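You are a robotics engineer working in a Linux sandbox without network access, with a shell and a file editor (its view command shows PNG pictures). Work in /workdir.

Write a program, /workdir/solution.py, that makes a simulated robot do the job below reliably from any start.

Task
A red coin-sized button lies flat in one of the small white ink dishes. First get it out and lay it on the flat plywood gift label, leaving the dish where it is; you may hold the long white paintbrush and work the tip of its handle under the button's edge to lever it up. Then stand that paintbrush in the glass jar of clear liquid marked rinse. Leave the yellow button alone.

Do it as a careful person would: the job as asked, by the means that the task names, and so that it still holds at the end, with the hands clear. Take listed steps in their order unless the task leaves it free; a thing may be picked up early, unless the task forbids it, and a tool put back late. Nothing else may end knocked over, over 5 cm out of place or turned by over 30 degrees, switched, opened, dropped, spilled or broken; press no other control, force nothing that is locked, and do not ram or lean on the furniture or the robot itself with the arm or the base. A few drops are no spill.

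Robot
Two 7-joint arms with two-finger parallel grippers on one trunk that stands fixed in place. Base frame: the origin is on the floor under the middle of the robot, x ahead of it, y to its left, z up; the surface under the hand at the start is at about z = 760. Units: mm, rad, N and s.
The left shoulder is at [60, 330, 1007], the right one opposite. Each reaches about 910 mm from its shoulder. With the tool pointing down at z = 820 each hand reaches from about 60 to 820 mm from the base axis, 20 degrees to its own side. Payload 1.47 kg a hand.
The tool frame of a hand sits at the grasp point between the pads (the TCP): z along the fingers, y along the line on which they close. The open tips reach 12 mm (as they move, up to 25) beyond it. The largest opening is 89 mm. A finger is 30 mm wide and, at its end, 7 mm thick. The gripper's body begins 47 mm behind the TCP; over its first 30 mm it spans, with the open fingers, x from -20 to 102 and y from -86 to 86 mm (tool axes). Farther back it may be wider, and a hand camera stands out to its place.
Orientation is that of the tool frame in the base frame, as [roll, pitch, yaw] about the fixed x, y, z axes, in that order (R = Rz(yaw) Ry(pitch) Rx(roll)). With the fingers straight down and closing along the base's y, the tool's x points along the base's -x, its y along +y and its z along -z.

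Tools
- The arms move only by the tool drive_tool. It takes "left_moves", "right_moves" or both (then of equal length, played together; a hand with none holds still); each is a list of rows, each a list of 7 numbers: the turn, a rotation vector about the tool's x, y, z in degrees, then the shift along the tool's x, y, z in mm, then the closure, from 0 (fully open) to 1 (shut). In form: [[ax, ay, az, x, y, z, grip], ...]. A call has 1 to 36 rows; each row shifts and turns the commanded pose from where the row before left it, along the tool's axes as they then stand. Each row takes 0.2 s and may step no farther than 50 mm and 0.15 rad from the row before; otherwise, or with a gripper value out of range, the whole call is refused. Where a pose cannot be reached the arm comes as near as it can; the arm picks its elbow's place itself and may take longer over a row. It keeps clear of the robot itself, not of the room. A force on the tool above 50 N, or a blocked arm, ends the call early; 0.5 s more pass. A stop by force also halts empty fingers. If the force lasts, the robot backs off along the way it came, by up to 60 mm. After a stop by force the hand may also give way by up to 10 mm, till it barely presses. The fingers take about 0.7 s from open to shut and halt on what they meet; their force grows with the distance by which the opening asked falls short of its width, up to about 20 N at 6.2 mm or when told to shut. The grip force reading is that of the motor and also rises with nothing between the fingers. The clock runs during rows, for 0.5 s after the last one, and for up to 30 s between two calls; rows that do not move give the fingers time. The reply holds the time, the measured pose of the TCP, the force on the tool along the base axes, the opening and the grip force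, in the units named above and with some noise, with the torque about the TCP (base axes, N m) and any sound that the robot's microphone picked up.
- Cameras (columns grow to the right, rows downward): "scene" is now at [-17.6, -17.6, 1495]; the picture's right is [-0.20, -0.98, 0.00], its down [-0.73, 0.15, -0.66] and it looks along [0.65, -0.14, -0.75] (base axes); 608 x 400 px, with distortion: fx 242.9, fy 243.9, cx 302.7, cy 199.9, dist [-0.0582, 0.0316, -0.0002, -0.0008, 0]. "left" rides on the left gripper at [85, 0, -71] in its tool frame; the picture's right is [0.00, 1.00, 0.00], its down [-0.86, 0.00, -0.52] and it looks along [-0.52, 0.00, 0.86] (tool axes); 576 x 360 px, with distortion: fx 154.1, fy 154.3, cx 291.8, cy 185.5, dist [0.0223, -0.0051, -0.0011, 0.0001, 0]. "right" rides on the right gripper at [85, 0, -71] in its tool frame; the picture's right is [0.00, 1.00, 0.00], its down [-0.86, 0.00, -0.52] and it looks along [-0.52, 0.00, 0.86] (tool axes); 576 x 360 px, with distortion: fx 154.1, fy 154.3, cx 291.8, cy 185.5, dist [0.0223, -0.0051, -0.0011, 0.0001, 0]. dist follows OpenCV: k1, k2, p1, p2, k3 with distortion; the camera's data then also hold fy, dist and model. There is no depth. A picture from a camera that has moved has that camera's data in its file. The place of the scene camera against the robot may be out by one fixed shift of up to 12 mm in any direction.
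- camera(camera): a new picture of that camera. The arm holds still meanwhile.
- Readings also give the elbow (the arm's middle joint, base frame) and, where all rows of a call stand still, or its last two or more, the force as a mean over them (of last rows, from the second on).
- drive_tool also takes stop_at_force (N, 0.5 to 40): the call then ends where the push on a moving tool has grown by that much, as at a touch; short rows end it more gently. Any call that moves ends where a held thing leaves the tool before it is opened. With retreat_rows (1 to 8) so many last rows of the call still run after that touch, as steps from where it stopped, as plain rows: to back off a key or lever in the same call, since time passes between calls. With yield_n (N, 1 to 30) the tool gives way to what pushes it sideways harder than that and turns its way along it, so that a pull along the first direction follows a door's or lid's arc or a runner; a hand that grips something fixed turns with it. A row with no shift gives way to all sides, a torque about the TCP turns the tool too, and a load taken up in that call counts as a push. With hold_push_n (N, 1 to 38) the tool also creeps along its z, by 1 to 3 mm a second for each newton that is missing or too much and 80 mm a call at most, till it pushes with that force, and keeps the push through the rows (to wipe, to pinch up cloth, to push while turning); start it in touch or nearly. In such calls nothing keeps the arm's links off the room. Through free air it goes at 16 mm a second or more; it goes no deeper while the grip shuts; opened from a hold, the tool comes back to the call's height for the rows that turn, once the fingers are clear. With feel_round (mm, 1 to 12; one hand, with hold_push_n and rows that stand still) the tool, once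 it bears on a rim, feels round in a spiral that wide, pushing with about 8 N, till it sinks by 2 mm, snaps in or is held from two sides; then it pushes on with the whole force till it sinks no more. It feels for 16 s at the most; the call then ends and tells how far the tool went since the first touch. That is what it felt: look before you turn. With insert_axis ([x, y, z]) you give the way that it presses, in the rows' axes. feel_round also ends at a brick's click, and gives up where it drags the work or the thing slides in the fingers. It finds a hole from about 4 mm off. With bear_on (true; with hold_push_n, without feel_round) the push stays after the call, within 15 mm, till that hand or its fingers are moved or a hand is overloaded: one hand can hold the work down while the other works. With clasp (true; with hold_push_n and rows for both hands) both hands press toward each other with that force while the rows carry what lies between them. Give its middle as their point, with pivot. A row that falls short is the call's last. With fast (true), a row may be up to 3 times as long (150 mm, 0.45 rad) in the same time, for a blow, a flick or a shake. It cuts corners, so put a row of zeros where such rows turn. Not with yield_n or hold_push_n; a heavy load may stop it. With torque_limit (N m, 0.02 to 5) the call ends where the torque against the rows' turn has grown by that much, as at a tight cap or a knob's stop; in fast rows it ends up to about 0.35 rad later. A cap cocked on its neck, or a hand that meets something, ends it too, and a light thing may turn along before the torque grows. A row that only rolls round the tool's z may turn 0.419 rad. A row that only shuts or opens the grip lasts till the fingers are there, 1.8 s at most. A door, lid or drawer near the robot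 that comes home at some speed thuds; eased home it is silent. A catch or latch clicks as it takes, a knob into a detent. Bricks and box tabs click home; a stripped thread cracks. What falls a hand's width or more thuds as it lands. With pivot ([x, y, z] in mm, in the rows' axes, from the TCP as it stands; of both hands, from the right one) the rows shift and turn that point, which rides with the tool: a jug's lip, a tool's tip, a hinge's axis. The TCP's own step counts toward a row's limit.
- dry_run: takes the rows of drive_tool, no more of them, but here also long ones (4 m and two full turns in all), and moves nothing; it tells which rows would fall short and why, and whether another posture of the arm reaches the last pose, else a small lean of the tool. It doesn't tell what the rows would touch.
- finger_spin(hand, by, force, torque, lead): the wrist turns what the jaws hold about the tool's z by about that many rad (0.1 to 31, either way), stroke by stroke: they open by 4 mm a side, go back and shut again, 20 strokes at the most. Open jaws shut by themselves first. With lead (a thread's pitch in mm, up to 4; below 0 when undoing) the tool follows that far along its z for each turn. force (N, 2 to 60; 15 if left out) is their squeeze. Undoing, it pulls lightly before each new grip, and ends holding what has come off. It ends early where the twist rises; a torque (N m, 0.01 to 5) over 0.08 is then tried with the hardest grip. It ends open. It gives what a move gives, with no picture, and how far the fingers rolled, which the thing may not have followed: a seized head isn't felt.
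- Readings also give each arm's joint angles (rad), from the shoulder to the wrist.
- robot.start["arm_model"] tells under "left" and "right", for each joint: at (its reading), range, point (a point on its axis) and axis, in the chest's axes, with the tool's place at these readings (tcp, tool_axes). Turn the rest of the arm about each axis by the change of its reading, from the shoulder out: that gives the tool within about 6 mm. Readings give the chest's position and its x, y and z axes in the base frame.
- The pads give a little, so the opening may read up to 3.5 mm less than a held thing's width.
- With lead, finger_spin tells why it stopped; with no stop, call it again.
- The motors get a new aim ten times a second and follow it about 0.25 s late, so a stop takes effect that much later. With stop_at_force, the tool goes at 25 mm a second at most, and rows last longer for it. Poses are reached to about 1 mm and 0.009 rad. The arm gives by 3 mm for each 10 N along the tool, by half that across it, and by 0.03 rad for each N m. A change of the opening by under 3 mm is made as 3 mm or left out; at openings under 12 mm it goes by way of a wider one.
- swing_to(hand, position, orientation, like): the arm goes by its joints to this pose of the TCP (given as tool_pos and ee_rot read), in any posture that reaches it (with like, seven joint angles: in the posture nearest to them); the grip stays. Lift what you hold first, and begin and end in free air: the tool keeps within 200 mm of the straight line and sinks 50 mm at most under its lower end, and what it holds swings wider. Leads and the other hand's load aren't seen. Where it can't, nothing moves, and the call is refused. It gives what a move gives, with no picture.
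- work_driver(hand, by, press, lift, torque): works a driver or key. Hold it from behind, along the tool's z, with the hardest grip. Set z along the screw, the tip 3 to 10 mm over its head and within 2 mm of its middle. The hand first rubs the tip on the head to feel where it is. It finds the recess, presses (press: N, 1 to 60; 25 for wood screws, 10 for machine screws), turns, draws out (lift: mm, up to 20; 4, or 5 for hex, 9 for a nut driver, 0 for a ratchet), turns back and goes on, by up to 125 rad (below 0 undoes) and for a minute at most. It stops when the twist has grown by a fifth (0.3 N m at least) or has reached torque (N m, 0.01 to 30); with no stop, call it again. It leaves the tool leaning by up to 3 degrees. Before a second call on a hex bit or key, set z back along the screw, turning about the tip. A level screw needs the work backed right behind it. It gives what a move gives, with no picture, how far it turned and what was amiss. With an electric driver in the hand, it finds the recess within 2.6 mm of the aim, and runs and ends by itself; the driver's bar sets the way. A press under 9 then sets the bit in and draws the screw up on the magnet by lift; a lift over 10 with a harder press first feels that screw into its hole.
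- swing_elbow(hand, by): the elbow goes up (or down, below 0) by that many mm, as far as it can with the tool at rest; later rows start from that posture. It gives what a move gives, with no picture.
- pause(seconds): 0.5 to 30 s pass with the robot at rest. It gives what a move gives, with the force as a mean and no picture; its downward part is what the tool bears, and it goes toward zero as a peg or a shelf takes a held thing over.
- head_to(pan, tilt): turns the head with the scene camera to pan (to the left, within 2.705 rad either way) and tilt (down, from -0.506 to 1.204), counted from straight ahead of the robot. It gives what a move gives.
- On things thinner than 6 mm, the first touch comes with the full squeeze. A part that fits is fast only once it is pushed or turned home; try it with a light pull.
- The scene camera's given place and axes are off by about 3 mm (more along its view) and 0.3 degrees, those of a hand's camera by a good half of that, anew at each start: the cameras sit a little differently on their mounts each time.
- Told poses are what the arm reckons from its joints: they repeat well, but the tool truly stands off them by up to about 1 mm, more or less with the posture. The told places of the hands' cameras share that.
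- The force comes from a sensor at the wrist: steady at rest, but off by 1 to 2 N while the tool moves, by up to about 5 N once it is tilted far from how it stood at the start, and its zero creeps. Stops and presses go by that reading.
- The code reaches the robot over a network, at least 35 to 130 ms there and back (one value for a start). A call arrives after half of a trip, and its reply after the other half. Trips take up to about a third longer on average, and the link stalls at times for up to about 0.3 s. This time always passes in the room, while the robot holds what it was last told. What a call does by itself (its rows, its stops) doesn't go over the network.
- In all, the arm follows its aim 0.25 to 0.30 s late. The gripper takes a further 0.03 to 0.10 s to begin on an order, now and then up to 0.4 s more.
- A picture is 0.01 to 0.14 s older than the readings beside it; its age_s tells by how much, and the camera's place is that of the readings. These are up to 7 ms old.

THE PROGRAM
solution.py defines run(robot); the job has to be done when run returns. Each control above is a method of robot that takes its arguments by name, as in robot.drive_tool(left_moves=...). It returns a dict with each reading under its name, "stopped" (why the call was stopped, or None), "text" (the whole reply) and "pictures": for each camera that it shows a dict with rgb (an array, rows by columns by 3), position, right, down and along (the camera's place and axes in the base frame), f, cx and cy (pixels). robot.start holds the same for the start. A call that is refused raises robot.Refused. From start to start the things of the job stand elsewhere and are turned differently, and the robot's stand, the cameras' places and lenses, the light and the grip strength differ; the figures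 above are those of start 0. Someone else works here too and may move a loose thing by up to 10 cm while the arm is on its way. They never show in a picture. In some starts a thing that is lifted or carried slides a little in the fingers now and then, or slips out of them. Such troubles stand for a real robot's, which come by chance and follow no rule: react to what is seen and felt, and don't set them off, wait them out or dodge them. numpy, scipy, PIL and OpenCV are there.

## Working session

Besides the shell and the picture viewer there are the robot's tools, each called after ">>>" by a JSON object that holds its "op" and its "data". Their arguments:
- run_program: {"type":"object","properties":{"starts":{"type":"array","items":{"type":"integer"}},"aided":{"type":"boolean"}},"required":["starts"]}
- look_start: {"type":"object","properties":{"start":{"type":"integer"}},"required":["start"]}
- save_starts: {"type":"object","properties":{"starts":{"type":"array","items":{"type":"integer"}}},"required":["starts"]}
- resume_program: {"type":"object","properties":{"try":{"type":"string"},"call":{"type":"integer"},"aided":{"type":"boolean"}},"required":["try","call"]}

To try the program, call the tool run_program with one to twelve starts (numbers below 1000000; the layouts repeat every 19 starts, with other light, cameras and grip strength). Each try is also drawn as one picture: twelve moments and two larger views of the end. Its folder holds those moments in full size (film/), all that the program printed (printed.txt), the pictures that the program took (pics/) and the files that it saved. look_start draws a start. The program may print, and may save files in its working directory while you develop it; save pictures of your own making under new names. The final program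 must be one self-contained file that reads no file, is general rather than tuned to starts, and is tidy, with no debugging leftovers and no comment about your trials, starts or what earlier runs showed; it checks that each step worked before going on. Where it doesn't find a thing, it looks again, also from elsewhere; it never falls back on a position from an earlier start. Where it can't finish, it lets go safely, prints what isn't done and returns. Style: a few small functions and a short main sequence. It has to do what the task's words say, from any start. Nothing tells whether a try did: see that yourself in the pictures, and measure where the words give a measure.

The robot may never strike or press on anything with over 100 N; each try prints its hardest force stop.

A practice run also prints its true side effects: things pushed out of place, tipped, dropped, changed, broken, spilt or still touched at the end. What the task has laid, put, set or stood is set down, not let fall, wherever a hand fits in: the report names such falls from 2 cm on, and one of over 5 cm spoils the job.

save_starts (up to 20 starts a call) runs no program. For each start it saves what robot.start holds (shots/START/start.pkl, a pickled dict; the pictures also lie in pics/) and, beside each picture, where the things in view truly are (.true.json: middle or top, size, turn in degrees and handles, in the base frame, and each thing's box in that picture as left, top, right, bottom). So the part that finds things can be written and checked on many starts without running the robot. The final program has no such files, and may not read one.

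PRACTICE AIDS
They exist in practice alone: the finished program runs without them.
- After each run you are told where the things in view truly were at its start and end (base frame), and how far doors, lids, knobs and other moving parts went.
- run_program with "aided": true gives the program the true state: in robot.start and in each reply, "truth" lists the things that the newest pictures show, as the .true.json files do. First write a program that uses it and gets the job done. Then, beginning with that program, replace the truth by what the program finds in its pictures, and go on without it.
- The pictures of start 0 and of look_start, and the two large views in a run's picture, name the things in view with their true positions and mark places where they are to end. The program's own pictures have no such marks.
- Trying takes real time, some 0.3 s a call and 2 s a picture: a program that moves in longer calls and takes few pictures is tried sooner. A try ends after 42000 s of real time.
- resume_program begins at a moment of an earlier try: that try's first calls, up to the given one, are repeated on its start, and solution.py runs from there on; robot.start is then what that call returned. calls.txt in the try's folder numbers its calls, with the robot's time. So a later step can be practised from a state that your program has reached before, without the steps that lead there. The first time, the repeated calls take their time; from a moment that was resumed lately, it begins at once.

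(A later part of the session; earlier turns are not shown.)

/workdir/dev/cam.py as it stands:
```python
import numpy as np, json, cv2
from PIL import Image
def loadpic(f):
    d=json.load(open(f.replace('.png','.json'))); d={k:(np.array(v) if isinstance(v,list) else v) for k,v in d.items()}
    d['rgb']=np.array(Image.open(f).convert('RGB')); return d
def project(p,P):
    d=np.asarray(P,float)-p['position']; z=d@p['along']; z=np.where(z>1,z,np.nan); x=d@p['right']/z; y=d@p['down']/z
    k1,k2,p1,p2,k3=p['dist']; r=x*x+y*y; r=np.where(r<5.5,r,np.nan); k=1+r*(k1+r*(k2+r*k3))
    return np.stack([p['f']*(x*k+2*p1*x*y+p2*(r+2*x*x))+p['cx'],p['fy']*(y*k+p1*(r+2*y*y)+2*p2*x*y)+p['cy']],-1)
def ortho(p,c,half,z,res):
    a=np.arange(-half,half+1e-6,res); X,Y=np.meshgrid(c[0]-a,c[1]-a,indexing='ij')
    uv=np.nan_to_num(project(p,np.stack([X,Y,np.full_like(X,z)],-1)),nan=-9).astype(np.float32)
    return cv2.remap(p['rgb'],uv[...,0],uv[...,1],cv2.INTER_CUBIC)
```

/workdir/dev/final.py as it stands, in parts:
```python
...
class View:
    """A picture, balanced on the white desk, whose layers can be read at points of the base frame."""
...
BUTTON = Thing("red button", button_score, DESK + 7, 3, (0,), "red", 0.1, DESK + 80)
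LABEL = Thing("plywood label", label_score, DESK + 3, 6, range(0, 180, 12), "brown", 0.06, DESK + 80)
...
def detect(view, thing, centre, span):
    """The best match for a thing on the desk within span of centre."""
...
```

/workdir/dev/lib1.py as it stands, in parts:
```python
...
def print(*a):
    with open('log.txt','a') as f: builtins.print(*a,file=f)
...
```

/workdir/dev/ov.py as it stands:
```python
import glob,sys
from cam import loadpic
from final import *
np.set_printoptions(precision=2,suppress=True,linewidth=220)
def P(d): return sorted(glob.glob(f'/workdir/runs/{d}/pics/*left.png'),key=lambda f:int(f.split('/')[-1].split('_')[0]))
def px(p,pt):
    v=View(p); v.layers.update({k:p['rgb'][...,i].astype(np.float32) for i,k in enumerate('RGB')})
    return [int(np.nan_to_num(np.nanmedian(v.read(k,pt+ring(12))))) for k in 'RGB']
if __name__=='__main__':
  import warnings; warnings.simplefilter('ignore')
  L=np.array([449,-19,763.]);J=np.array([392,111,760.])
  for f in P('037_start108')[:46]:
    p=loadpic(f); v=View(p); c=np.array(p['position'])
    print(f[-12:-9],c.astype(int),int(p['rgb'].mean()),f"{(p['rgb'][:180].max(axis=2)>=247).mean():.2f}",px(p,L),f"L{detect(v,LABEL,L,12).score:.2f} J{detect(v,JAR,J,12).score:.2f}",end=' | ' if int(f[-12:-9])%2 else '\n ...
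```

>>> {"op": "run_program", "data": {"starts": [117,118,119,120,121,122,123,124,125,126,127,128]}}

```text
start 117: the program ran to its end; ended at 117 s after 75 calls; force stops 0; side effects: none; picture: runs/039_start117/film.png
truly, at the start (base frame, mm): red two-hole button middle [749.0, 84.0, 768.0], turned -90.0 degrees; plywood gift label middle [343.0, 89.0, 761.0], turned 37.0 degrees; white filbert brush middle [711.0, 27.0, 767.0], turned 47.0 degrees; rinse jar middle [472.0, -100.0, 792.0], turned 122.0 degrees; yellow two-hole button middle [400.0, -50.0, 762.0], turned -90.0 degrees; platform lid middle [611.0, 279.0, 774.0], turned to -0.2 degrees (shut 0.0, open 172.0); stamping platform middle [612.0, 281.0, 769.0], turned -90.0 degrees; unglazed tile coaster middle [590.0, -385.0, 764.0], turned -90.0 degrees; black ink cube lid middle [750.0, 260.0, 776.0], turned -90.0 degrees; grey foam cleaning dauber middle [630.0, -470.0, 795.0], turned -90.0 degrees; spray pump middle [810.0, -273.0, 858.0], slid to -0.0 (shut 0.0, open 6.0); rose ink cap middle [816.0, -207.0, 843.0], turned -90.0 degrees; black ink cube middle [750.0, 260.0, 768.0], turned -90.0 degrees; dish of thinned peach ink middle [749.0, 84.0, 769.0], turned -90.0 degrees
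truly, at the end (base frame, mm): red two-hole button middle [344.0, 89.0, 765.0], turned -116.0 degrees; plywood gift label middle [343.0, 89.0, 761.0], turned 37.0 degrees; white filbert brush middle [511.0, -74.0, 853.0], turned -58.0 degrees; rinse jar middle [472.0, -100.0, 792.0], turned 122.0 degrees; yellow two-hole button middle [400.0, -50.0, 762.0], turned -90.0 degrees; unglazed tile coaster middle [590.0, -385.0, 764.0], turned -90.0 degrees; stained paper towel middle [758.0, -52.0, 762.0], its own corners [[613.0, 38.0, 762.0], [619.0, -151.0, 762.0], [904.0, -142.0, 762.0], [898.0, 47.0, 762.0]], 100% lying open; craft mat middle [761.0, -55.0, 761.0], turned -90.0 degrees; white card middle [762.0, -49.0, 763.0], its own corners [[709.0, 22.0, 763.0], [707.0, -118.0, 763.0], [815.0, -119.0, 763.0], [817.0, 20.0, 763.0]], 100% lying open; rose ink cap middle [816.0, -207.0, 843.0], turned -90.0 degrees; spray pump middle [810.0, -273.0, 858.0], slid to -0.0 (shut 0.0, open 6.0)
truly, parts that move: platform lid turns from 0 (shut) to 172 (open) degrees: -0.2 at the start, -0.2 to -0.2 on the way, -0.2 at the end; spray pump slides from 0 (shut) to 6 (open) mm: -0 at the start, -0 to -0 on the way, -0 at the end

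start 118: the program ran to its end; ended at 118 s after 75 calls; force stops 0; side effects: none; picture: runs/039_start118/film.png
truly, at the start (base frame, mm): red two-hole button middle [699.0, 84.0, 768.0], turned -90.0 degrees; plywood gift label middle [297.0, 102.0, 761.0], turned 107.0 degrees; white filbert brush middle [661.0, 28.0, 767.0], turned 47.0 degrees; rinse jar middle [277.0, -80.0, 792.0], turned -55.0 degrees; yellow two-hole button middle [350.0, -50.0, 762.0], turned -90.0 degrees; platform lid middle [561.0, 279.0, 774.0], turned to -0.2 degrees (shut 0.0, open 172.0); stamping platform middle [562.0, 281.0, 769.0], turned -90.0 degrees
truly, at the end (base frame, mm): red two-hole button middle [298.0, 102.0, 765.0], turned -113.0 degrees; plywood gift label middle [297.0, 102.0, 761.0], turned 107.0 degrees; white filbert brush middle [321.0, -64.0, 852.0], turned -80.0 degrees; rinse jar middle [277.0, -80.0, 792.0], turned -55.0 degrees
truly, parts that move: platform lid turns from 0 (shut) to 172 (open) degrees: -0.2 at the start, -0.2 to -0.2 on the way, -0.2 at the end; spray pump slides from 0 (shut) to 6 (open) mm: -0 at the start, -0 to -0 on the way, -0 at the end

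start 119: the program ran to its end; ended at 114 s after 76 calls; force stops 0; side effects: none; picture: runs/039_start119/film.png
truly, at the start (base frame, mm): red two-hole button middle [699.0, 134.0, 768.0], turned -90.0 degrees; plywood gift label middle [360.0, 258.0, 761.0], turned -134.0 degrees; white filbert brush middle [661.0, 77.0, 767.0], turned 47.0 degrees; rinse jar middle [473.0, 55.0, 792.0], turned -51.0 degrees; yellow two-hole button middle [350.0, 0.0, 762.0], turned -90.0 degrees; platform lid middle [561.0, 329.0, 774.0], turned to -0.2 degrees (shut 0.0, open 172.0); stamping platform middle [562.0, 331.0, 769.0], turned -90.0 degrees; unglazed tile coaster middle [540.0, -335.0, 764.0], turned -90.0 degrees
truly, at the end (base frame, mm): red two-hole button middle [362.0, 258.0, 765.0], turned -87.0 degrees; plywood gift label middle [360.0, 258.0, 761.0], turned -134.0 degrees; white filbert brush middle [504.0, 90.0, 852.0], turned -46.0 degrees; rinse jar middle [473.0, 55.0, 792.0], turned -51.0 degrees; yellow two-hole button middle [350.0, 0.0, 762.0], turned -90.0 degrees; stained paper towel middle [708.0, -2.0, 762.0], its own corners [[562.0, 86.0, 762.0], [570.0, -103.0, 762.0], [855.0, -91.0, 762.0], [847.0, 98.0, 762.0]], 100% lying open; white card middle [712.0, 1.0, 763.0], its own corners [[659.0, 71.0, 763.0], [658.0, -69.0, 763.0], [766.0, -69.0, 763.0], [767.0, 70.0, 763.0]], 100% lying open; craft mat middle [711.0, -5.0, 761.0], turned -90.0 degrees; dish of thinned peach ink middle [699.0, 134.0, 769.0], turned -90.0 degrees; platform lid middle [561.0, 329.0, 774.0], turned to -0.2 degrees (shut 0.0, open 172.0); rose ink cap middle [766.0, -157.0, 843.0], turned -90.0 degrees; stamping platform middle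 [562.0, 331.0, 769.0], turned -90.0 degrees; three-colour ink swatch middle [732.0, 215.0, 761.0], its own corners [[700.0, 246.0, 760.0], [700.0, 183.0, 762.0], [763.0, 183.0, 762.0], [763.0, 246.0, 760.0]], 100% lying open; rose ink bottle middle [766.0, -157.0, 811.0], turned -90.0 degrees; dish of thinned rose ink middle [793.0, 131.0, 769.0], turned -90.0 degrees; peach ink cap middle [808.0, -161.0, 843.0], turned -90.0 degrees
truly, parts that move: platform lid turns from 0 (shut) to 172 (open) degrees: -0.2 at the start, -0.2 to -0.2 on the way, -0.2 at the end; spray pump slides from 0 (shut) to 6 (open) mm: -0 at the start, -0 to -0 on the way, -0 at the end

start 120: the program ran to its end; ended at 113 s after 75 calls; force stops 0; side effects: none; picture: runs/039_start120/film.png
truly, at the start (base frame, mm): red two-hole button middle [699.0, 134.0, 768.0], turned -90.0 degrees; plywood gift label middle [382.0, 304.0, 761.0], turned -49.0 degrees; white filbert brush middle [661.0, 77.0, 767.0], turned 47.0 degrees; rinse jar middle [504.0, 50.0, 792.0], turned -75.0 degrees; yellow two-hole button middle [350.0, 0.0, 762.0], turned -90.0 degrees; platform lid middle [561.0, 329.0, 774.0], turned to -0.2 degrees (shut 0.0, open 172.0); stamping platform middle [562.0, 331.0, 769.0], turned -90.0 degrees; rose ink cap middle [766.0, -157.0, 843.0], turned -90.0 degrees; stained paper towel middle [708.0, -2.0, 762.0], its own corners [[562.0, 86.0, 762.0], [570.0, -103.0, 762.0], [855.0, -91.0, 762.0], [847.0, 98.0, 762.0]], 100% lying open; white card middle [712.0, 1.0, 763.0], its own corners [[659.0, 71.0, 762.0], [658.0, -69.0, 763.0], [766.0, -69.0, 763.0], [767.0, 70.0, 763.0]], 100% lying open; craft mat middle [711.0, -5.0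, 761.0], turned -90.0 degrees; spray pump middle [760.0, -223.0, 858.0], slid to -0.0 (shut 0.0, open 6.0); dish of thinned peach ink middle [699.0, 134.0, 769.0], turned -90.0 degrees
truly, at the end (base frame, mm): red two-hole button middle [384.0, 305.0, 765.0], turned -78.0 degrees; plywood gift label middle [382.0, 304.0, 761.0], turned -49.0 degrees; white filbert brush middle [534.0, 86.0, 852.0], turned -45.0 degrees; rinse jar middle [504.0, 50.0, 792.0], turned -75.0 degrees; yellow two-hole button middle [350.0, 0.0, 762.0], turned -90.0 degrees; stained paper towel middle [708.0, -2.0, 762.0], its own corners [[562.0, 86.0, 762.0], [570.0, -103.0, 762.0], [855.0, -91.0, 762.0], [847.0, 98.0, 762.0]], 100% lying open; white card middle [712.0, 1.0, 763.0], its own corners [[659.0, 71.0, 763.0], [658.0, -69.0, 763.0], [766.0, -69.0, 763.0], [767.0, 70.0, 763.0]], 100% lying open; craft mat middle [711.0, -5.0, 761.0], turned -90.0 degrees; dish of thinned peach ink middle [699.0, 134.0, 769.0], turned -90.0 degrees; rose ink cap middle [766.0, -157.0, 843.0], turned -90.0 degrees; platform lid middle [561.0, 329.0, 774.0], turned to -0.2 degrees (shut 0.0, open 172.0); rose ink bottle middle [766.0, -157.0, 811.0], turned -90.0 degrees; stamping platform middle [562.0, 331.0, 769.0], turned -90.0 degrees; three-colour ink swatch middle [732.0, 215.0, 761.0], its own corners [[700.0, 246.0, 760.0], [700.0, 183.0, 762.0], [763.0, 183.0, 762.0], [763.0, 246.0, 760.0]], 100% lying open; peach ink cap middle [808.0, -161.0, 843.0], turned -90.0 degrees; dish of thinned rose ink middle [793.0, 131.0, 769.0], turned -90.0 degrees
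truly, parts that move: platform lid turns from 0 (shut) to 172 (open) degrees: -0.2 at the start, -0.2 to -0.2 on the way, -0.2 at the end; spray pump slides from 0 (shut) to 6 (open) mm: -0 at the start, -0 to -0 on the way, -0 at the end; ink pad lid turns from 0 (shut) to 180 (open) degrees: 180 at the start, 180 to 180 on the way, 180 at the end

start 121: the program ran to its end; ended at 110 s after 75 calls; force stops 0; side effects: none; picture: runs/039_start121/film.png
truly, at the start (base frame, mm): red two-hole button middle [699.0, 134.0, 768.0], turned -90.0 degrees; plywood gift label middle [334.0, 182.0, 761.0], turned -88.0 degrees; white filbert brush middle [661.0, 77.0, 767.0], turned 47.0 degrees; rinse jar middle [387.0, -162.0, 792.0], turned -13.0 degrees; yellow two-hole button middle [350.0, 0.0, 762.0], turned -90.0 degrees; platform lid middle [561.0, 329.0, 774.0], turned to -0.2 degrees (shut 0.0, open 172.0); stamping platform middle [562.0, 331.0, 769.0], turned -90.0 degrees; dish of thinned peach ink middle [699.0, 134.0, 769.0], turned -90.0 degrees; black ink cube lid middle [700.0, 310.0, 776.0], turned -90.0 degrees; black ink cube middle [700.0, 310.0, 768.0], turned -90.0 degrees; unglazed tile coaster middle [540.0, -335.0, 764.0], turned -90.0 degrees; three-colour ink swatch middle [732.0, 215.0, 761.0], its own corners [[700.0, 246.0, 760.0], [700.0, 183.0, 762.0], [763.0, 183.0, 762.0], [763.0, 246.0, 760.0]], 100% lying open
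truly, at the end (base frame, mm): red two-hole button middle [335.0, 182.0, 765.0], turned -102.0 degrees; plywood gift label middle [334.0, 182.0, 761.0], turned -88.0 degrees; white filbert brush middle [430.0, -144.0, 853.0], turned -64.0 degrees; rinse jar middle [387.0, -162.0, 792.0], turned -13.0 degrees; yellow two-hole button middle [350.0, 0.0, 762.0], turned -90.0 degrees; unglazed tile coaster middle [540.0, -335.0, 764.0], turned -90.0 degrees; grey foam cleaning dauber middle [580.0, -420.0, 795.0], turned -90.0 degrees; clean mixing dish middle [660.0, -335.0, 767.0], turned -90.0 degrees; spray pump middle [760.0, -223.0, 858.0], slid to -0.0 (shut 0.0, open 6.0); felt ink dauber middle [640.0, -420.0, 795.0], turned -90.0 degrees; rose ink cap middle [766.0, -157.0, 843.0], turned -90.0 degrees
truly, parts that move: platform lid turns from 0 (shut) to 172 (open) degrees: -0.2 at the start, -0.2 to -0.2 on the way, -0.2 at the end; spray pump slides from 0 (shut) to 6 (open) mm: -0 at the start, -0 to -0 on the way, -0 at the end

start 122: the program ran to its end; ended at 158 s after 99 calls; force stops 0; side effects: none; picture: runs/039_start122/film.png
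truly, at the start (base frame, mm): red two-hole button middle [749.0, 84.0, 768.0], turned -90.0 degrees; plywood gift label middle [557.0, -5.0, 761.0], turned 99.0 degrees; white filbert brush middle [711.0, 27.0, 767.0], turned 47.0 degrees; rinse jar middle [477.0, -344.0, 792.0], turned 139.0 degrees; yellow two-hole button middle [400.0, -50.0, 762.0], turned -90.0 degrees; unglazed tile coaster middle [590.0, -385.0, 764.0], turned -90.0 degrees; sponge middle [620.0, 580.0, 776.0]; grey foam cleaning dauber middle [630.0, -470.0, 795.0], turned -90.0 degrees; spray pump middle [810.0, -273.0, 858.0], slid to -0.0 (shut 0.0, open 6.0)
truly, at the end (base frame, mm): plywood gift label middle [557.0, -5.0, 761.0], turned 99.0 degrees; white filbert brush middle [523.0, -336.0, 852.0], turned -83.0 degrees; rinse jar middle [477.0, -344.0, 792.0], turned 139.0 degrees; unglazed tile coaster middle [590.0, -385.0, 764.0], turned -90.0 degrees; grey foam cleaning dauber middle [630.0, -470.0, 795.0], turned -90.0 degrees; yellow two-hole button middle [400.0, -50.0, 762.0], turned -90.0 degrees; felt ink dauber middle [690.0, -470.0, 795.0], turned -90.0 degrees; clean mixing dish middle [710.0, -385.0, 767.0], turned -90.0 degrees; spray pump middle [810.0, -273.0, 858.0], slid to -0.0 (shut 0.0, open 6.0); rose ink cap middle [816.0, -207.0, 843.0], turned -90.0 degrees; alcohol spray bottle middle [810.0, -273.0, 803.0], turned -90.0 degrees
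truly, parts that move: spray pump slides from 0 (shut) to 6 (open) mm: -0 at the start, -0 to -0 on the way, -0 at the end; platform lid turns from 0 (shut) to 172 (open) degrees: -0.2 at the start, -0.2 to -0.2 on the way, -0.2 at the end
Setback: the held thing slipped out.

start 123: the program ran to its end; ended at 114 s after 73 calls; force stops 0; side effects: none; picture: runs/039_start123/film.png
truly, at the start (base frame, mm): red two-hole button middle [749.0, 134.0, 768.0], turned -90.0 degrees; plywood gift label middle [325.0, 23.0, 761.0], turned -59.0 degrees; white filbert brush middle [711.0, 77.0, 767.0], turned 47.0 degrees; rinse jar middle [460.0, -177.0, 792.0], turned -124.0 degrees; yellow two-hole button middle [400.0, 0.0, 762.0], turned -90.0 degrees; platform lid middle [611.0, 329.0, 774.0], turned to -0.2 degrees (shut 0.0, open 172.0); unglazed tile coaster middle [590.0, -335.0, 764.0], turned -90.0 degrees; stamping platform middle [612.0, 331.0, 769.0], turned -90.0 degrees; spray pump middle [810.0, -223.0, 858.0], slid to -0.0 (shut 0.0, open 6.0); grey foam cleaning dauber middle [630.0, -420.0, 795.0], turned -90.0 degrees; rose ink cap middle [816.0, -157.0, 843.0], turned -90.0 degrees; clean mixing dish middle [710.0, -335.0, 767.0], turned -90.0 degrees; dish of thinned peach ink middle [749.0, 134.0, 769.0], turned -90.0 degrees
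truly, at the end (base frame, mm): red two-hole button middle [324.0, 22.0, 765.0], turned -125.0 degrees; plywood gift label middle [325.0, 23.0, 761.0], turned -59.0 degrees; white filbert brush middle [501.0, -155.0, 852.0], turned -67.0 degrees; rinse jar middle [460.0, -177.0, 792.0], turned -124.0 degrees; yellow two-hole button middle [400.0, 0.0, 762.0], turned -90.0 degrees; unglazed tile coaster middle [590.0, -335.0, 764.0], turned -90.0 degrees; grey foam cleaning dauber middle [630.0, -420.0, 795.0], turned -90.0 degrees; clean mixing dish middle [710.0, -335.0, 767.0], turned -90.0 degrees; felt ink dauber middle [690.0, -420.0, 795.0], turned -90.0 degrees; spray pump middle [810.0, -223.0, 858.0], slid to -0.0 (shut 0.0, open 6.0); rose ink cap middle [816.0, -157.0, 843.0], turned -90.0 degrees
truly, parts that move: platform lid turns from 0 (shut) to 172 (open) degrees: -0.2 at the start, -0.2 to -0.2 on the way, -0.2 at the end; spray pump slides from 0 (shut) to 6 (open) mm: -0 at the start, -0 to -0 on the way, -0 at the end

start 124: the program ran to its end; ended at 106 s after 73 calls; force stops 0; side effects: none; picture: runs/039_start124/film.png
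truly, at the start (base frame, mm): red two-hole button middle [749.0, 34.0, 768.0], turned -90.0 degrees; plywood gift label middle [484.0, 73.0, 761.0], turned 51.0 degrees; white filbert brush middle [711.0, -23.0, 767.0], turned 47.0 degrees; rinse jar middle [346.0, -110.0, 792.0], turned -17.0 degrees; platform lid middle [611.0, 229.0, 774.0], turned to -0.2 degrees (shut 0.0, open 172.0); yellow two-hole button middle [400.0, -100.0, 762.0], turned -90.0 degrees; stamping platform middle [612.0, 231.0, 769.0], turned -90.0 degrees; black ink cube lid middle [750.0, 210.0, 776.0], turned -90.0 degrees; black ink cube middle [750.0, 210.0, 768.0], turned -90.0 degrees; dish of thinned peach ink middle [749.0, 34.0, 769.0], turned -90.0 degrees
truly, at the end (base frame, mm): red two-hole button middle [486.0, 73.0, 765.0], turned -98.0 degrees; plywood gift label middle [484.0, 73.0, 761.0], turned 51.0 degrees; white filbert brush middle [389.0, -92.0, 853.0], turned -68.0 degrees; rinse jar middle [346.0, -110.0, 792.0], turned -17.0 degrees; yellow two-hole button middle [400.0, -100.0, 762.0], turned -90.0 degrees
truly, parts that move: platform lid turns from 0 (shut) to 172 (open) degrees: -0.2 at the start, -0.2 to -0.2 on the way, -0.2 at the end

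start 125: the program ran to its end; ended at 109 s after 75 calls; force stops 0; side effects: none; picture: runs/039_start125/film.png
truly, at the start (base frame, mm): red two-hole button middle [749.0, 134.0, 768.0], turned -90.0 degrees; plywood gift label middle [498.0, 74.0, 761.0], turned 158.0 degrees; white filbert brush middle [711.0, 77.0, 767.0], turned 47.0 degrees; rinse jar middle [320.0, 58.0, 792.0], turned -28.0 degrees; yellow two-hole button middle [400.0, 0.0, 762.0], turned -90.0 degrees; platform lid middle [611.0, 329.0, 774.0], turned to -0.2 degrees (shut 0.0, open 172.0); stamping platform middle [612.0, 331.0, 769.0], turned -90.0 degrees
truly, at the end (base frame, mm): red two-hole button middle [499.0, 75.0, 765.0], turned -104.0 degrees; plywood gift label middle [498.0, 74.0, 761.0], turned 158.0 degrees; white filbert brush middle [358.0, 84.0, 853.0], turned -55.0 degrees; rinse jar middle [320.0, 58.0, 792.0], turned -28.0 degrees; yellow two-hole button middle [400.0, 0.0, 762.0], turned -90.0 degrees
truly, parts that move: platform lid turns from 0 (shut) to 172 (open) degrees: -0.2 at the start, -0.2 to -0.2 on the way, -0.2 at the end; spray pump slides from 0 (shut) to 6 (open) mm: -0 at the start, -0 to -0 on the way, -0 at the end

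start 126: the program ran to its end; ended at 116 s after 73 calls; force stops 0; side effects: none; picture: runs/039_start126/film.png
truly, at the start (base frame, mm): red two-hole button middle [749.0, 84.0, 768.0], turned -90.0 degrees; plywood gift label middle [427.0, 221.0, 761.0], turned 9.0 degrees; white filbert brush middle [711.0, 27.0, 767.0], turned 47.0 degrees; rinse jar middle [514.0, -270.0, 792.0], turned 172.0 degrees; yellow two-hole button middle [400.0, -50.0, 762.0], turned -90.0 degrees; unglazed tile coaster middle [590.0, -385.0, 764.0], turned -90.0 degrees; rose ink cap middle [816.0, -207.0, 843.0], turned -90.0 degrees; spray pump middle [810.0, -273.0, 858.0], slid to -0.0 (shut 0.0, open 6.0); stained paper towel middle [758.0, -52.0, 762.0], its own corners [[612.0, 36.0, 762.0], [620.0, -153.0, 762.0], [904.0, -141.0, 762.0], [897.0, 48.0, 762.0]], 100% lying open; craft mat middle [761.0, -55.0, 761.0], turned -90.0 degrees; white card middle [762.0, -49.0, 763.0], its own corners [[709.0, 21.0, 762.0], [708.0, -119.0, 763.0], [816.0, -119.0, 763.0], [817.0, 20.0, 763.0]], 100% lying open
truly, at the end (base frame, mm): red two-hole button middle [430.0, 220.0, 765.0], turned -87.0 degrees; plywood gift label middle [427.0, 221.0, 761.0], turned 9.0 degrees; white filbert brush middle [558.0, -253.0, 852.0], turned -62.0 degrees; rinse jar middle [514.0, -270.0, 792.0], turned 172.0 degrees; unglazed tile coaster middle [590.0, -385.0, 764.0], turned -90.0 degrees; yellow two-hole button middle [400.0, -50.0, 762.0], turned -90.0 degrees; grey foam cleaning dauber middle [630.0, -470.0, 795.0], turned -90.0 degrees; clean mixing dish middle [710.0, -385.0, 767.0], turned -90.0 degrees; spray pump middle [810.0, -273.0, 858.0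], slid to -0.0 (shut 0.0, open 6.0); felt ink dauber middle [690.0, -470.0, 795.0], turned -90.0 degrees; rose ink cap middle [816.0, -207.0, 843.0], turned -90.0 degrees; alcohol spray bottle middle [810.0, -273.0, 803.0], turned -90.0 degrees; rose ink bottle middle [816.0, -207.0, 811.0], turned -90.0 degrees; peach ink cap middle [858.0, -211.0, 843.0], turned -90.0 degrees; stained paper towel middle [758.0, -52.0, 762.0], its own corners [[612.0, 37.0, 762.0], [620.0, -152.0, 762.0], [904.0, -141.0, 762.0], [897.0, 48.0, 762.0]], 100% lying open; craft mat middle [761.0, -55.0, 761.0], turned -90.0 degrees
truly, parts that move: spray pump slides from 0 (shut) to 6 (open) mm: -0 at the start, -0 to -0 on the way, -0 at the end; platform lid turns from 0 (shut) to 172 (open) degrees: -0.2 at the start, -0.2 to -0.2 on the way, -0.2 at the end

start 127: the program ran to its end; ended at 110 s after 73 calls; force stops 0; side effects: none; picture: runs/039_start127/film.png
truly, at the start (base frame, mm): red two-hole button middle [699.0, 84.0, 768.0], turned -90.0 degrees; plywood gift label middle [449.0, -19.0, 761.0], turned 32.0 degrees; white filbert brush middle [661.0, 27.0, 767.0], turned 47.0 degrees; rinse jar middle [392.0, 111.0, 792.0], turned 170.0 degrees; yellow two-hole button middle [350.0, -50.0, 762.0], turned -90.0 degrees; platform lid middle [561.0, 279.0, 774.0], turned to -0.2 degrees (shut 0.0, open 172.0); stamping platform middle [562.0, 281.0, 769.0], turned -90.0 degrees
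truly, at the end (base frame, mm): red two-hole button middle [450.0, -20.0, 765.0], turned -111.0 degrees; plywood gift label middle [449.0, -19.0, 761.0], turned 32.0 degrees; white filbert brush middle [426.0, 143.0, 852.0], turned -41.0 degrees; rinse jar middle [392.0, 111.0, 792.0], turned 170.0 degrees; platform lid middle [561.0, 279.0, 774.0], turned to -0.2 degrees (shut 0.0, open 172.0); stamping platform middle [562.0, 281.0, 769.0], turned -90.0 degrees; dish of thinned peach ink middle [699.0, 84.0, 769.0], turned -90.0 degrees
truly, parts that move: platform lid turns from 0 (shut) to 172 (open) degrees: -0.2 at the start, -0.2 to -0.2 on the way, -0.2 at the end; ink pad lid turns from 0 (shut) to 180 (open) degrees: 180 at the start, 180 to 180 on the way, 180 at the end

start 128: the program ran to its end; ended at 119 s after 75 calls; force stops 0; side effects: none; picture: runs/039_start128/film.png
truly, at the start (base frame, mm): red two-hole button middle [749.0, 134.0, 768.0], turned -90.0 degrees; plywood gift label middle [337.0, 142.0, 761.0], turned -61.0 degrees; white filbert brush middle [711.0, 78.0, 767.0], turned 47.0 degrees; rinse jar middle [536.0, 39.0, 792.0], turned 87.0 degrees; platform lid middle [611.0, 329.0, 774.0], turned to -0.2 degrees (shut 0.0, open 172.0); stamping platform middle [612.0, 331.0, 769.0], turned -90.0 degrees; yellow two-hole button middle [400.0, 0.0, 762.0], turned -90.0 degrees; black ink cube lid middle [750.0, 310.0, 776.0], turned -90.0 degrees; black ink cube middle [750.0, 310.0, 768.0], turned -90.0 degrees; ink pad middle [774.0, 430.0, 767.0], turned -90.0 degrees
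truly, at the end (base frame, mm): red two-hole button middle [338.0, 142.0, 765.0], turned -108.0 degrees; plywood gift label middle [337.0, 142.0, 761.0], turned -61.0 degrees; white filbert brush middle [568.0, 73.0, 853.0], turned -41.0 degrees; rinse jar middle [536.0, 39.0, 792.0], turned 87.0 degrees; yellow two-hole button middle [400.0, 0.0, 762.0], turned -90.0 degrees; stained paper towel middle [758.0, -2.0, 762.0], its own corners [[612.0, 87.0, 762.0], [620.0, -102.0, 762.0], [904.0, -91.0, 762.0], [897.0, 98.0, 762.0]], 100% lying open; white card middle [762.0, 1.0, 763.0], its own corners [[709.0, 71.0, 763.0], [707.0, -68.0, 763.0], [815.0, -69.0, 763.0], [817.0, 70.0, 763.0]], 100% lying open; craft mat middle [761.0, -5.0, 761.0], turned -90.0 degrees; dish of thinned peach ink middle [749.0, 134.0, 769.0], turned -90.0 degrees; rose ink cap middle [816.0, -157.0, 843.0], turned -90.0 degrees; rose ink bottle middle [816.0, -157.0, 811.0], turned -90.0 degrees; platform lid middle [611.0, 329.0, 774.0], turned to -0.2 degrees (shut 0.0, open 172.0); stamping platform middle [612.0, 331.0, 769.0], turned -90.0 degrees; peach ink cap middle [858.0, -161.0, 843.0], turned -90.0 degrees; three-colour ink swatch middle [782.0, 215.0, 761.0], its own corners [[750.0, 246.0, 760.0], [750.0, 184.0, 762.0], [813.0, 184.0, 762.0], [813.0, 246.0, 760.0]], 100% lying open; unglazed tile coaster middle [590.0, -335.0, 764.0], turned -90.0 degrees
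truly, parts that move: platform lid turns from 0 (shut) to 172 (open) degrees: -0.2 at the start, -0.2 to -0.2 on the way, -0.2 at the end; spray pump slides from 0 (shut) to 6 (open) mm: -0 at the start, -0 to -0 on the way, -0 at the end
```

View /workdir/runs/039_start122/film.png

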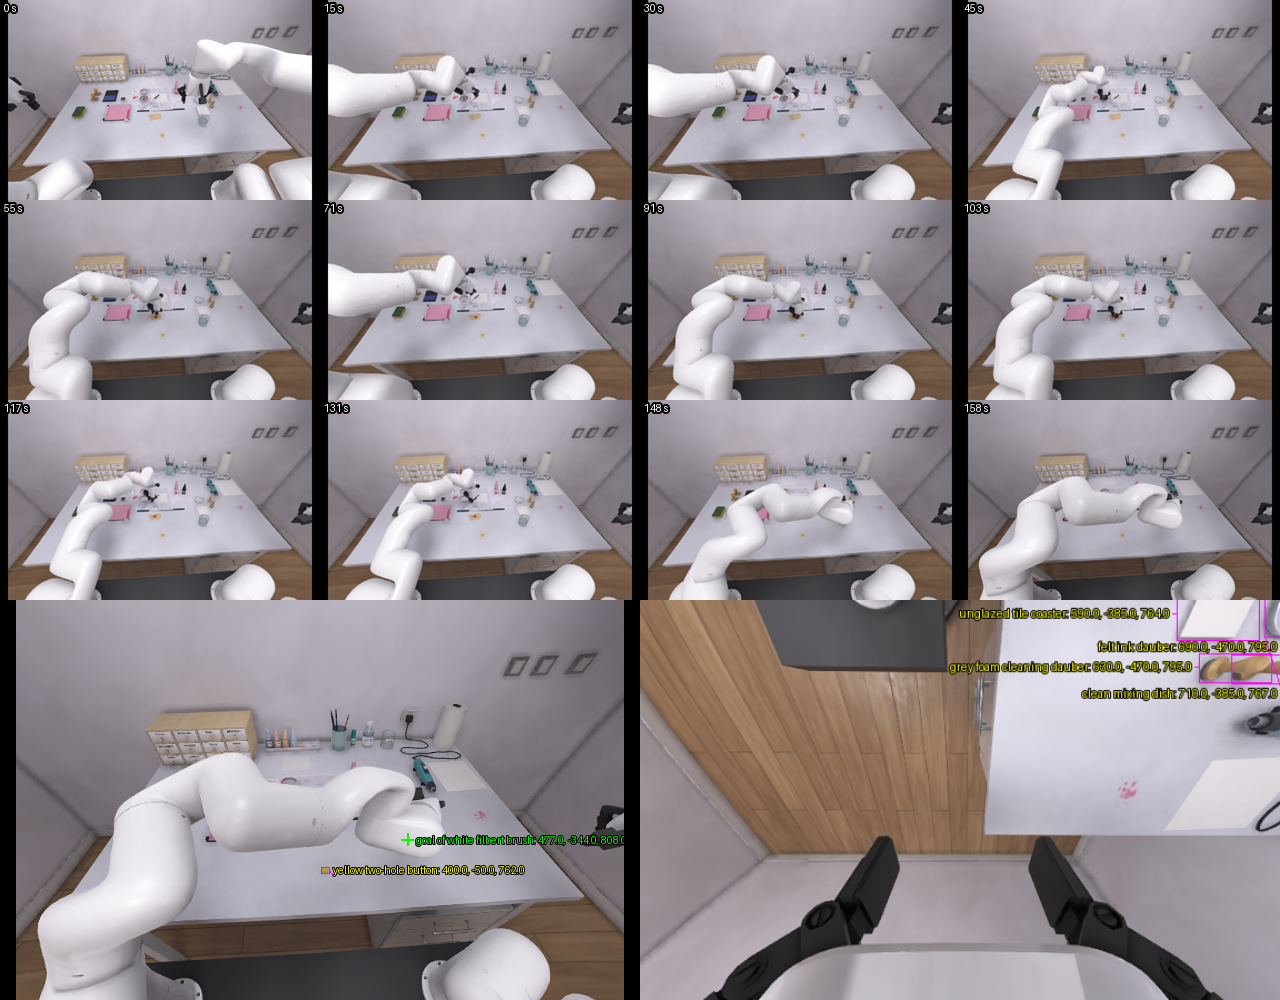

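```bash
cd /workdir && cut -c1-110 runs/039_start122/calls.txt | sed -n 28,62p; ls runs/039_start122/pics/*left.png | xargs -n1 basename | tr '\n' ' '; cd dev; python3 - <<'E'
from ov import *
L=np.array([557,-5,763.])
for f in P('039_start122'):
    p=loadpic(f); v=View(p); b=detect(v,BUTTON,np.array(p['position']),450); l=detect(v,LABEL,L,20)
    print(f[-12:-9],np.array(p['position']).round(),'button',b.at[:2].round(),round(b.score,2),'label',l.at[:2].round(),round(l.score,2))
E
```

```text
28 51.6 s drive_tool
29 53.0 s drive_tool
30 55.1 s drive_tool
31 57.5 s drive_tool
32 59.5 s drive_tool
33 59.6 s camera
34 63.0 s drive_tool
35 63.1 s camera
36 66.2 s drive_tool
37 66.3 s camera
38 67.6 s drive_tool
39 67.7 s camera
40 71.2 s drive_tool
41 71.2 s camera
42 73.9 s drive_tool
43 74.0 s camera
44 74.1 s camera
45 75.2 s drive_tool
46 76.0 s drive_tool
47 79.2 s drive_tool
48 85.4 s drive_tool
49 86.4 s drive_tool
50 88.5 s drive_tool
51 89.3 s drive_tool
52 90.4 s drive_tool
53 91.2 s drive_tool
54 92.8 s drive_tool
55 93.8 s drive_tool
56 94.6 s drive_tool
57 94.7 s camera
58 95.5 s drive_tool
59 97.2 s drive_tool
60 101.2 s drive_tool
61 102.6 s drive_tool
62 103.4 s drive_tool
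000_left.png 004_left.png 006_left.png 009_left.png 011_left.png 014_left.png 016_left.png 019_left.png 021_left.png 022_left.png 041_left.png 044_left.png 046_left.png 048_left.png 051_left.png 053_left.png 054_left.png 070_left.png 083_left.png 085_left.png 088_left.png 107_left.png 108_left.png 112_left.png 120_left.png 000 [ 293.  573. 1172.] button [557. 193.] 0.04 label [556.  -7.] 0.76
004 [ 562.    1. 1140.] button [752.  85.] 0.8 label [558.  -5.] 0.83
006 [629. -51. 937.] button [753.  86.] 1.23 label [559.  -5.] 0.94
009 [ 561.    0. 1139.] button [752.  84.] 0.79 label [559.  -5.] 0.83
011 [ 595. -326.  997.] button [752.  90.] 0.83 label [537. -25.] 0.0
014 [ 561.   -2. 1141.] button [752.  85.] 0.79 label [559.  -5.] 0.84
016 [773. -34. 976.] button [749.  84.] 0.94 label [567. -25.] 0.0
019 [ 561.    0. 1140.] button [751.  84.] 0.81 label [558.  -5.] 0.82
021 [823.  59. 941.] button [749.  84.] 1.0 label [557.  -5.] 0
022 [823.  59. 941.] button [749.  84.] 0.98 label [557.  -5.] 0
041 [629. -51. 935.] button [550. -13.] 1.17 label [558.  -6.] 0.92
044 [ 592. -328.  994.] button [ 854. -220.] 0.38 label [557.  -5.] 0
046 [773. -33. 976.] button [549. -13.] 0.59 label [558.  -6.] 0.77
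048 [822.  60. 943.] button [550. -13.] 0.83 label [557.  -3.] 0.69
051 [ 562.    1. 1138.] button [550. -13.] 0.65 label [558.  -5.] 0.82
053 [620. -60. 937.] button [550. -13.] 1.2 label [558.  -6.] 0.93
054 [620. -60. 937.] button [550. -13.] 1.19 label [558.  -6.] 0.95
070 [628. -53. 888.] button [534.  11.] 0.33 label [559.  -3.] 0.77
083 [628. -52. 937.] button [558.  -6.] 1.26 label [558.  -6.] 0.93
085 [629. -54. 935.] button [558.  -6.] 1.26 label [559.  -6.] 0.92
088 [772. -32. 977.] button [558.  -6.] 0.7 label [558.  -6.] 0.78
107 [ 593. -327.  995.] button [ 855. -220.] 0.39 label [557.  -5.] 0
108 [ 593. -327.  996.] button [ 855. -220.] 0.36 label [557.  -5.] 0
112 [ 511. -264.  912.] button [866.  94.] 0.27 label [557.  -5.] 0
120 [ 331. -285.  863.] button [ 589. -687.] 0.02 label [557.  -5.] 0
```

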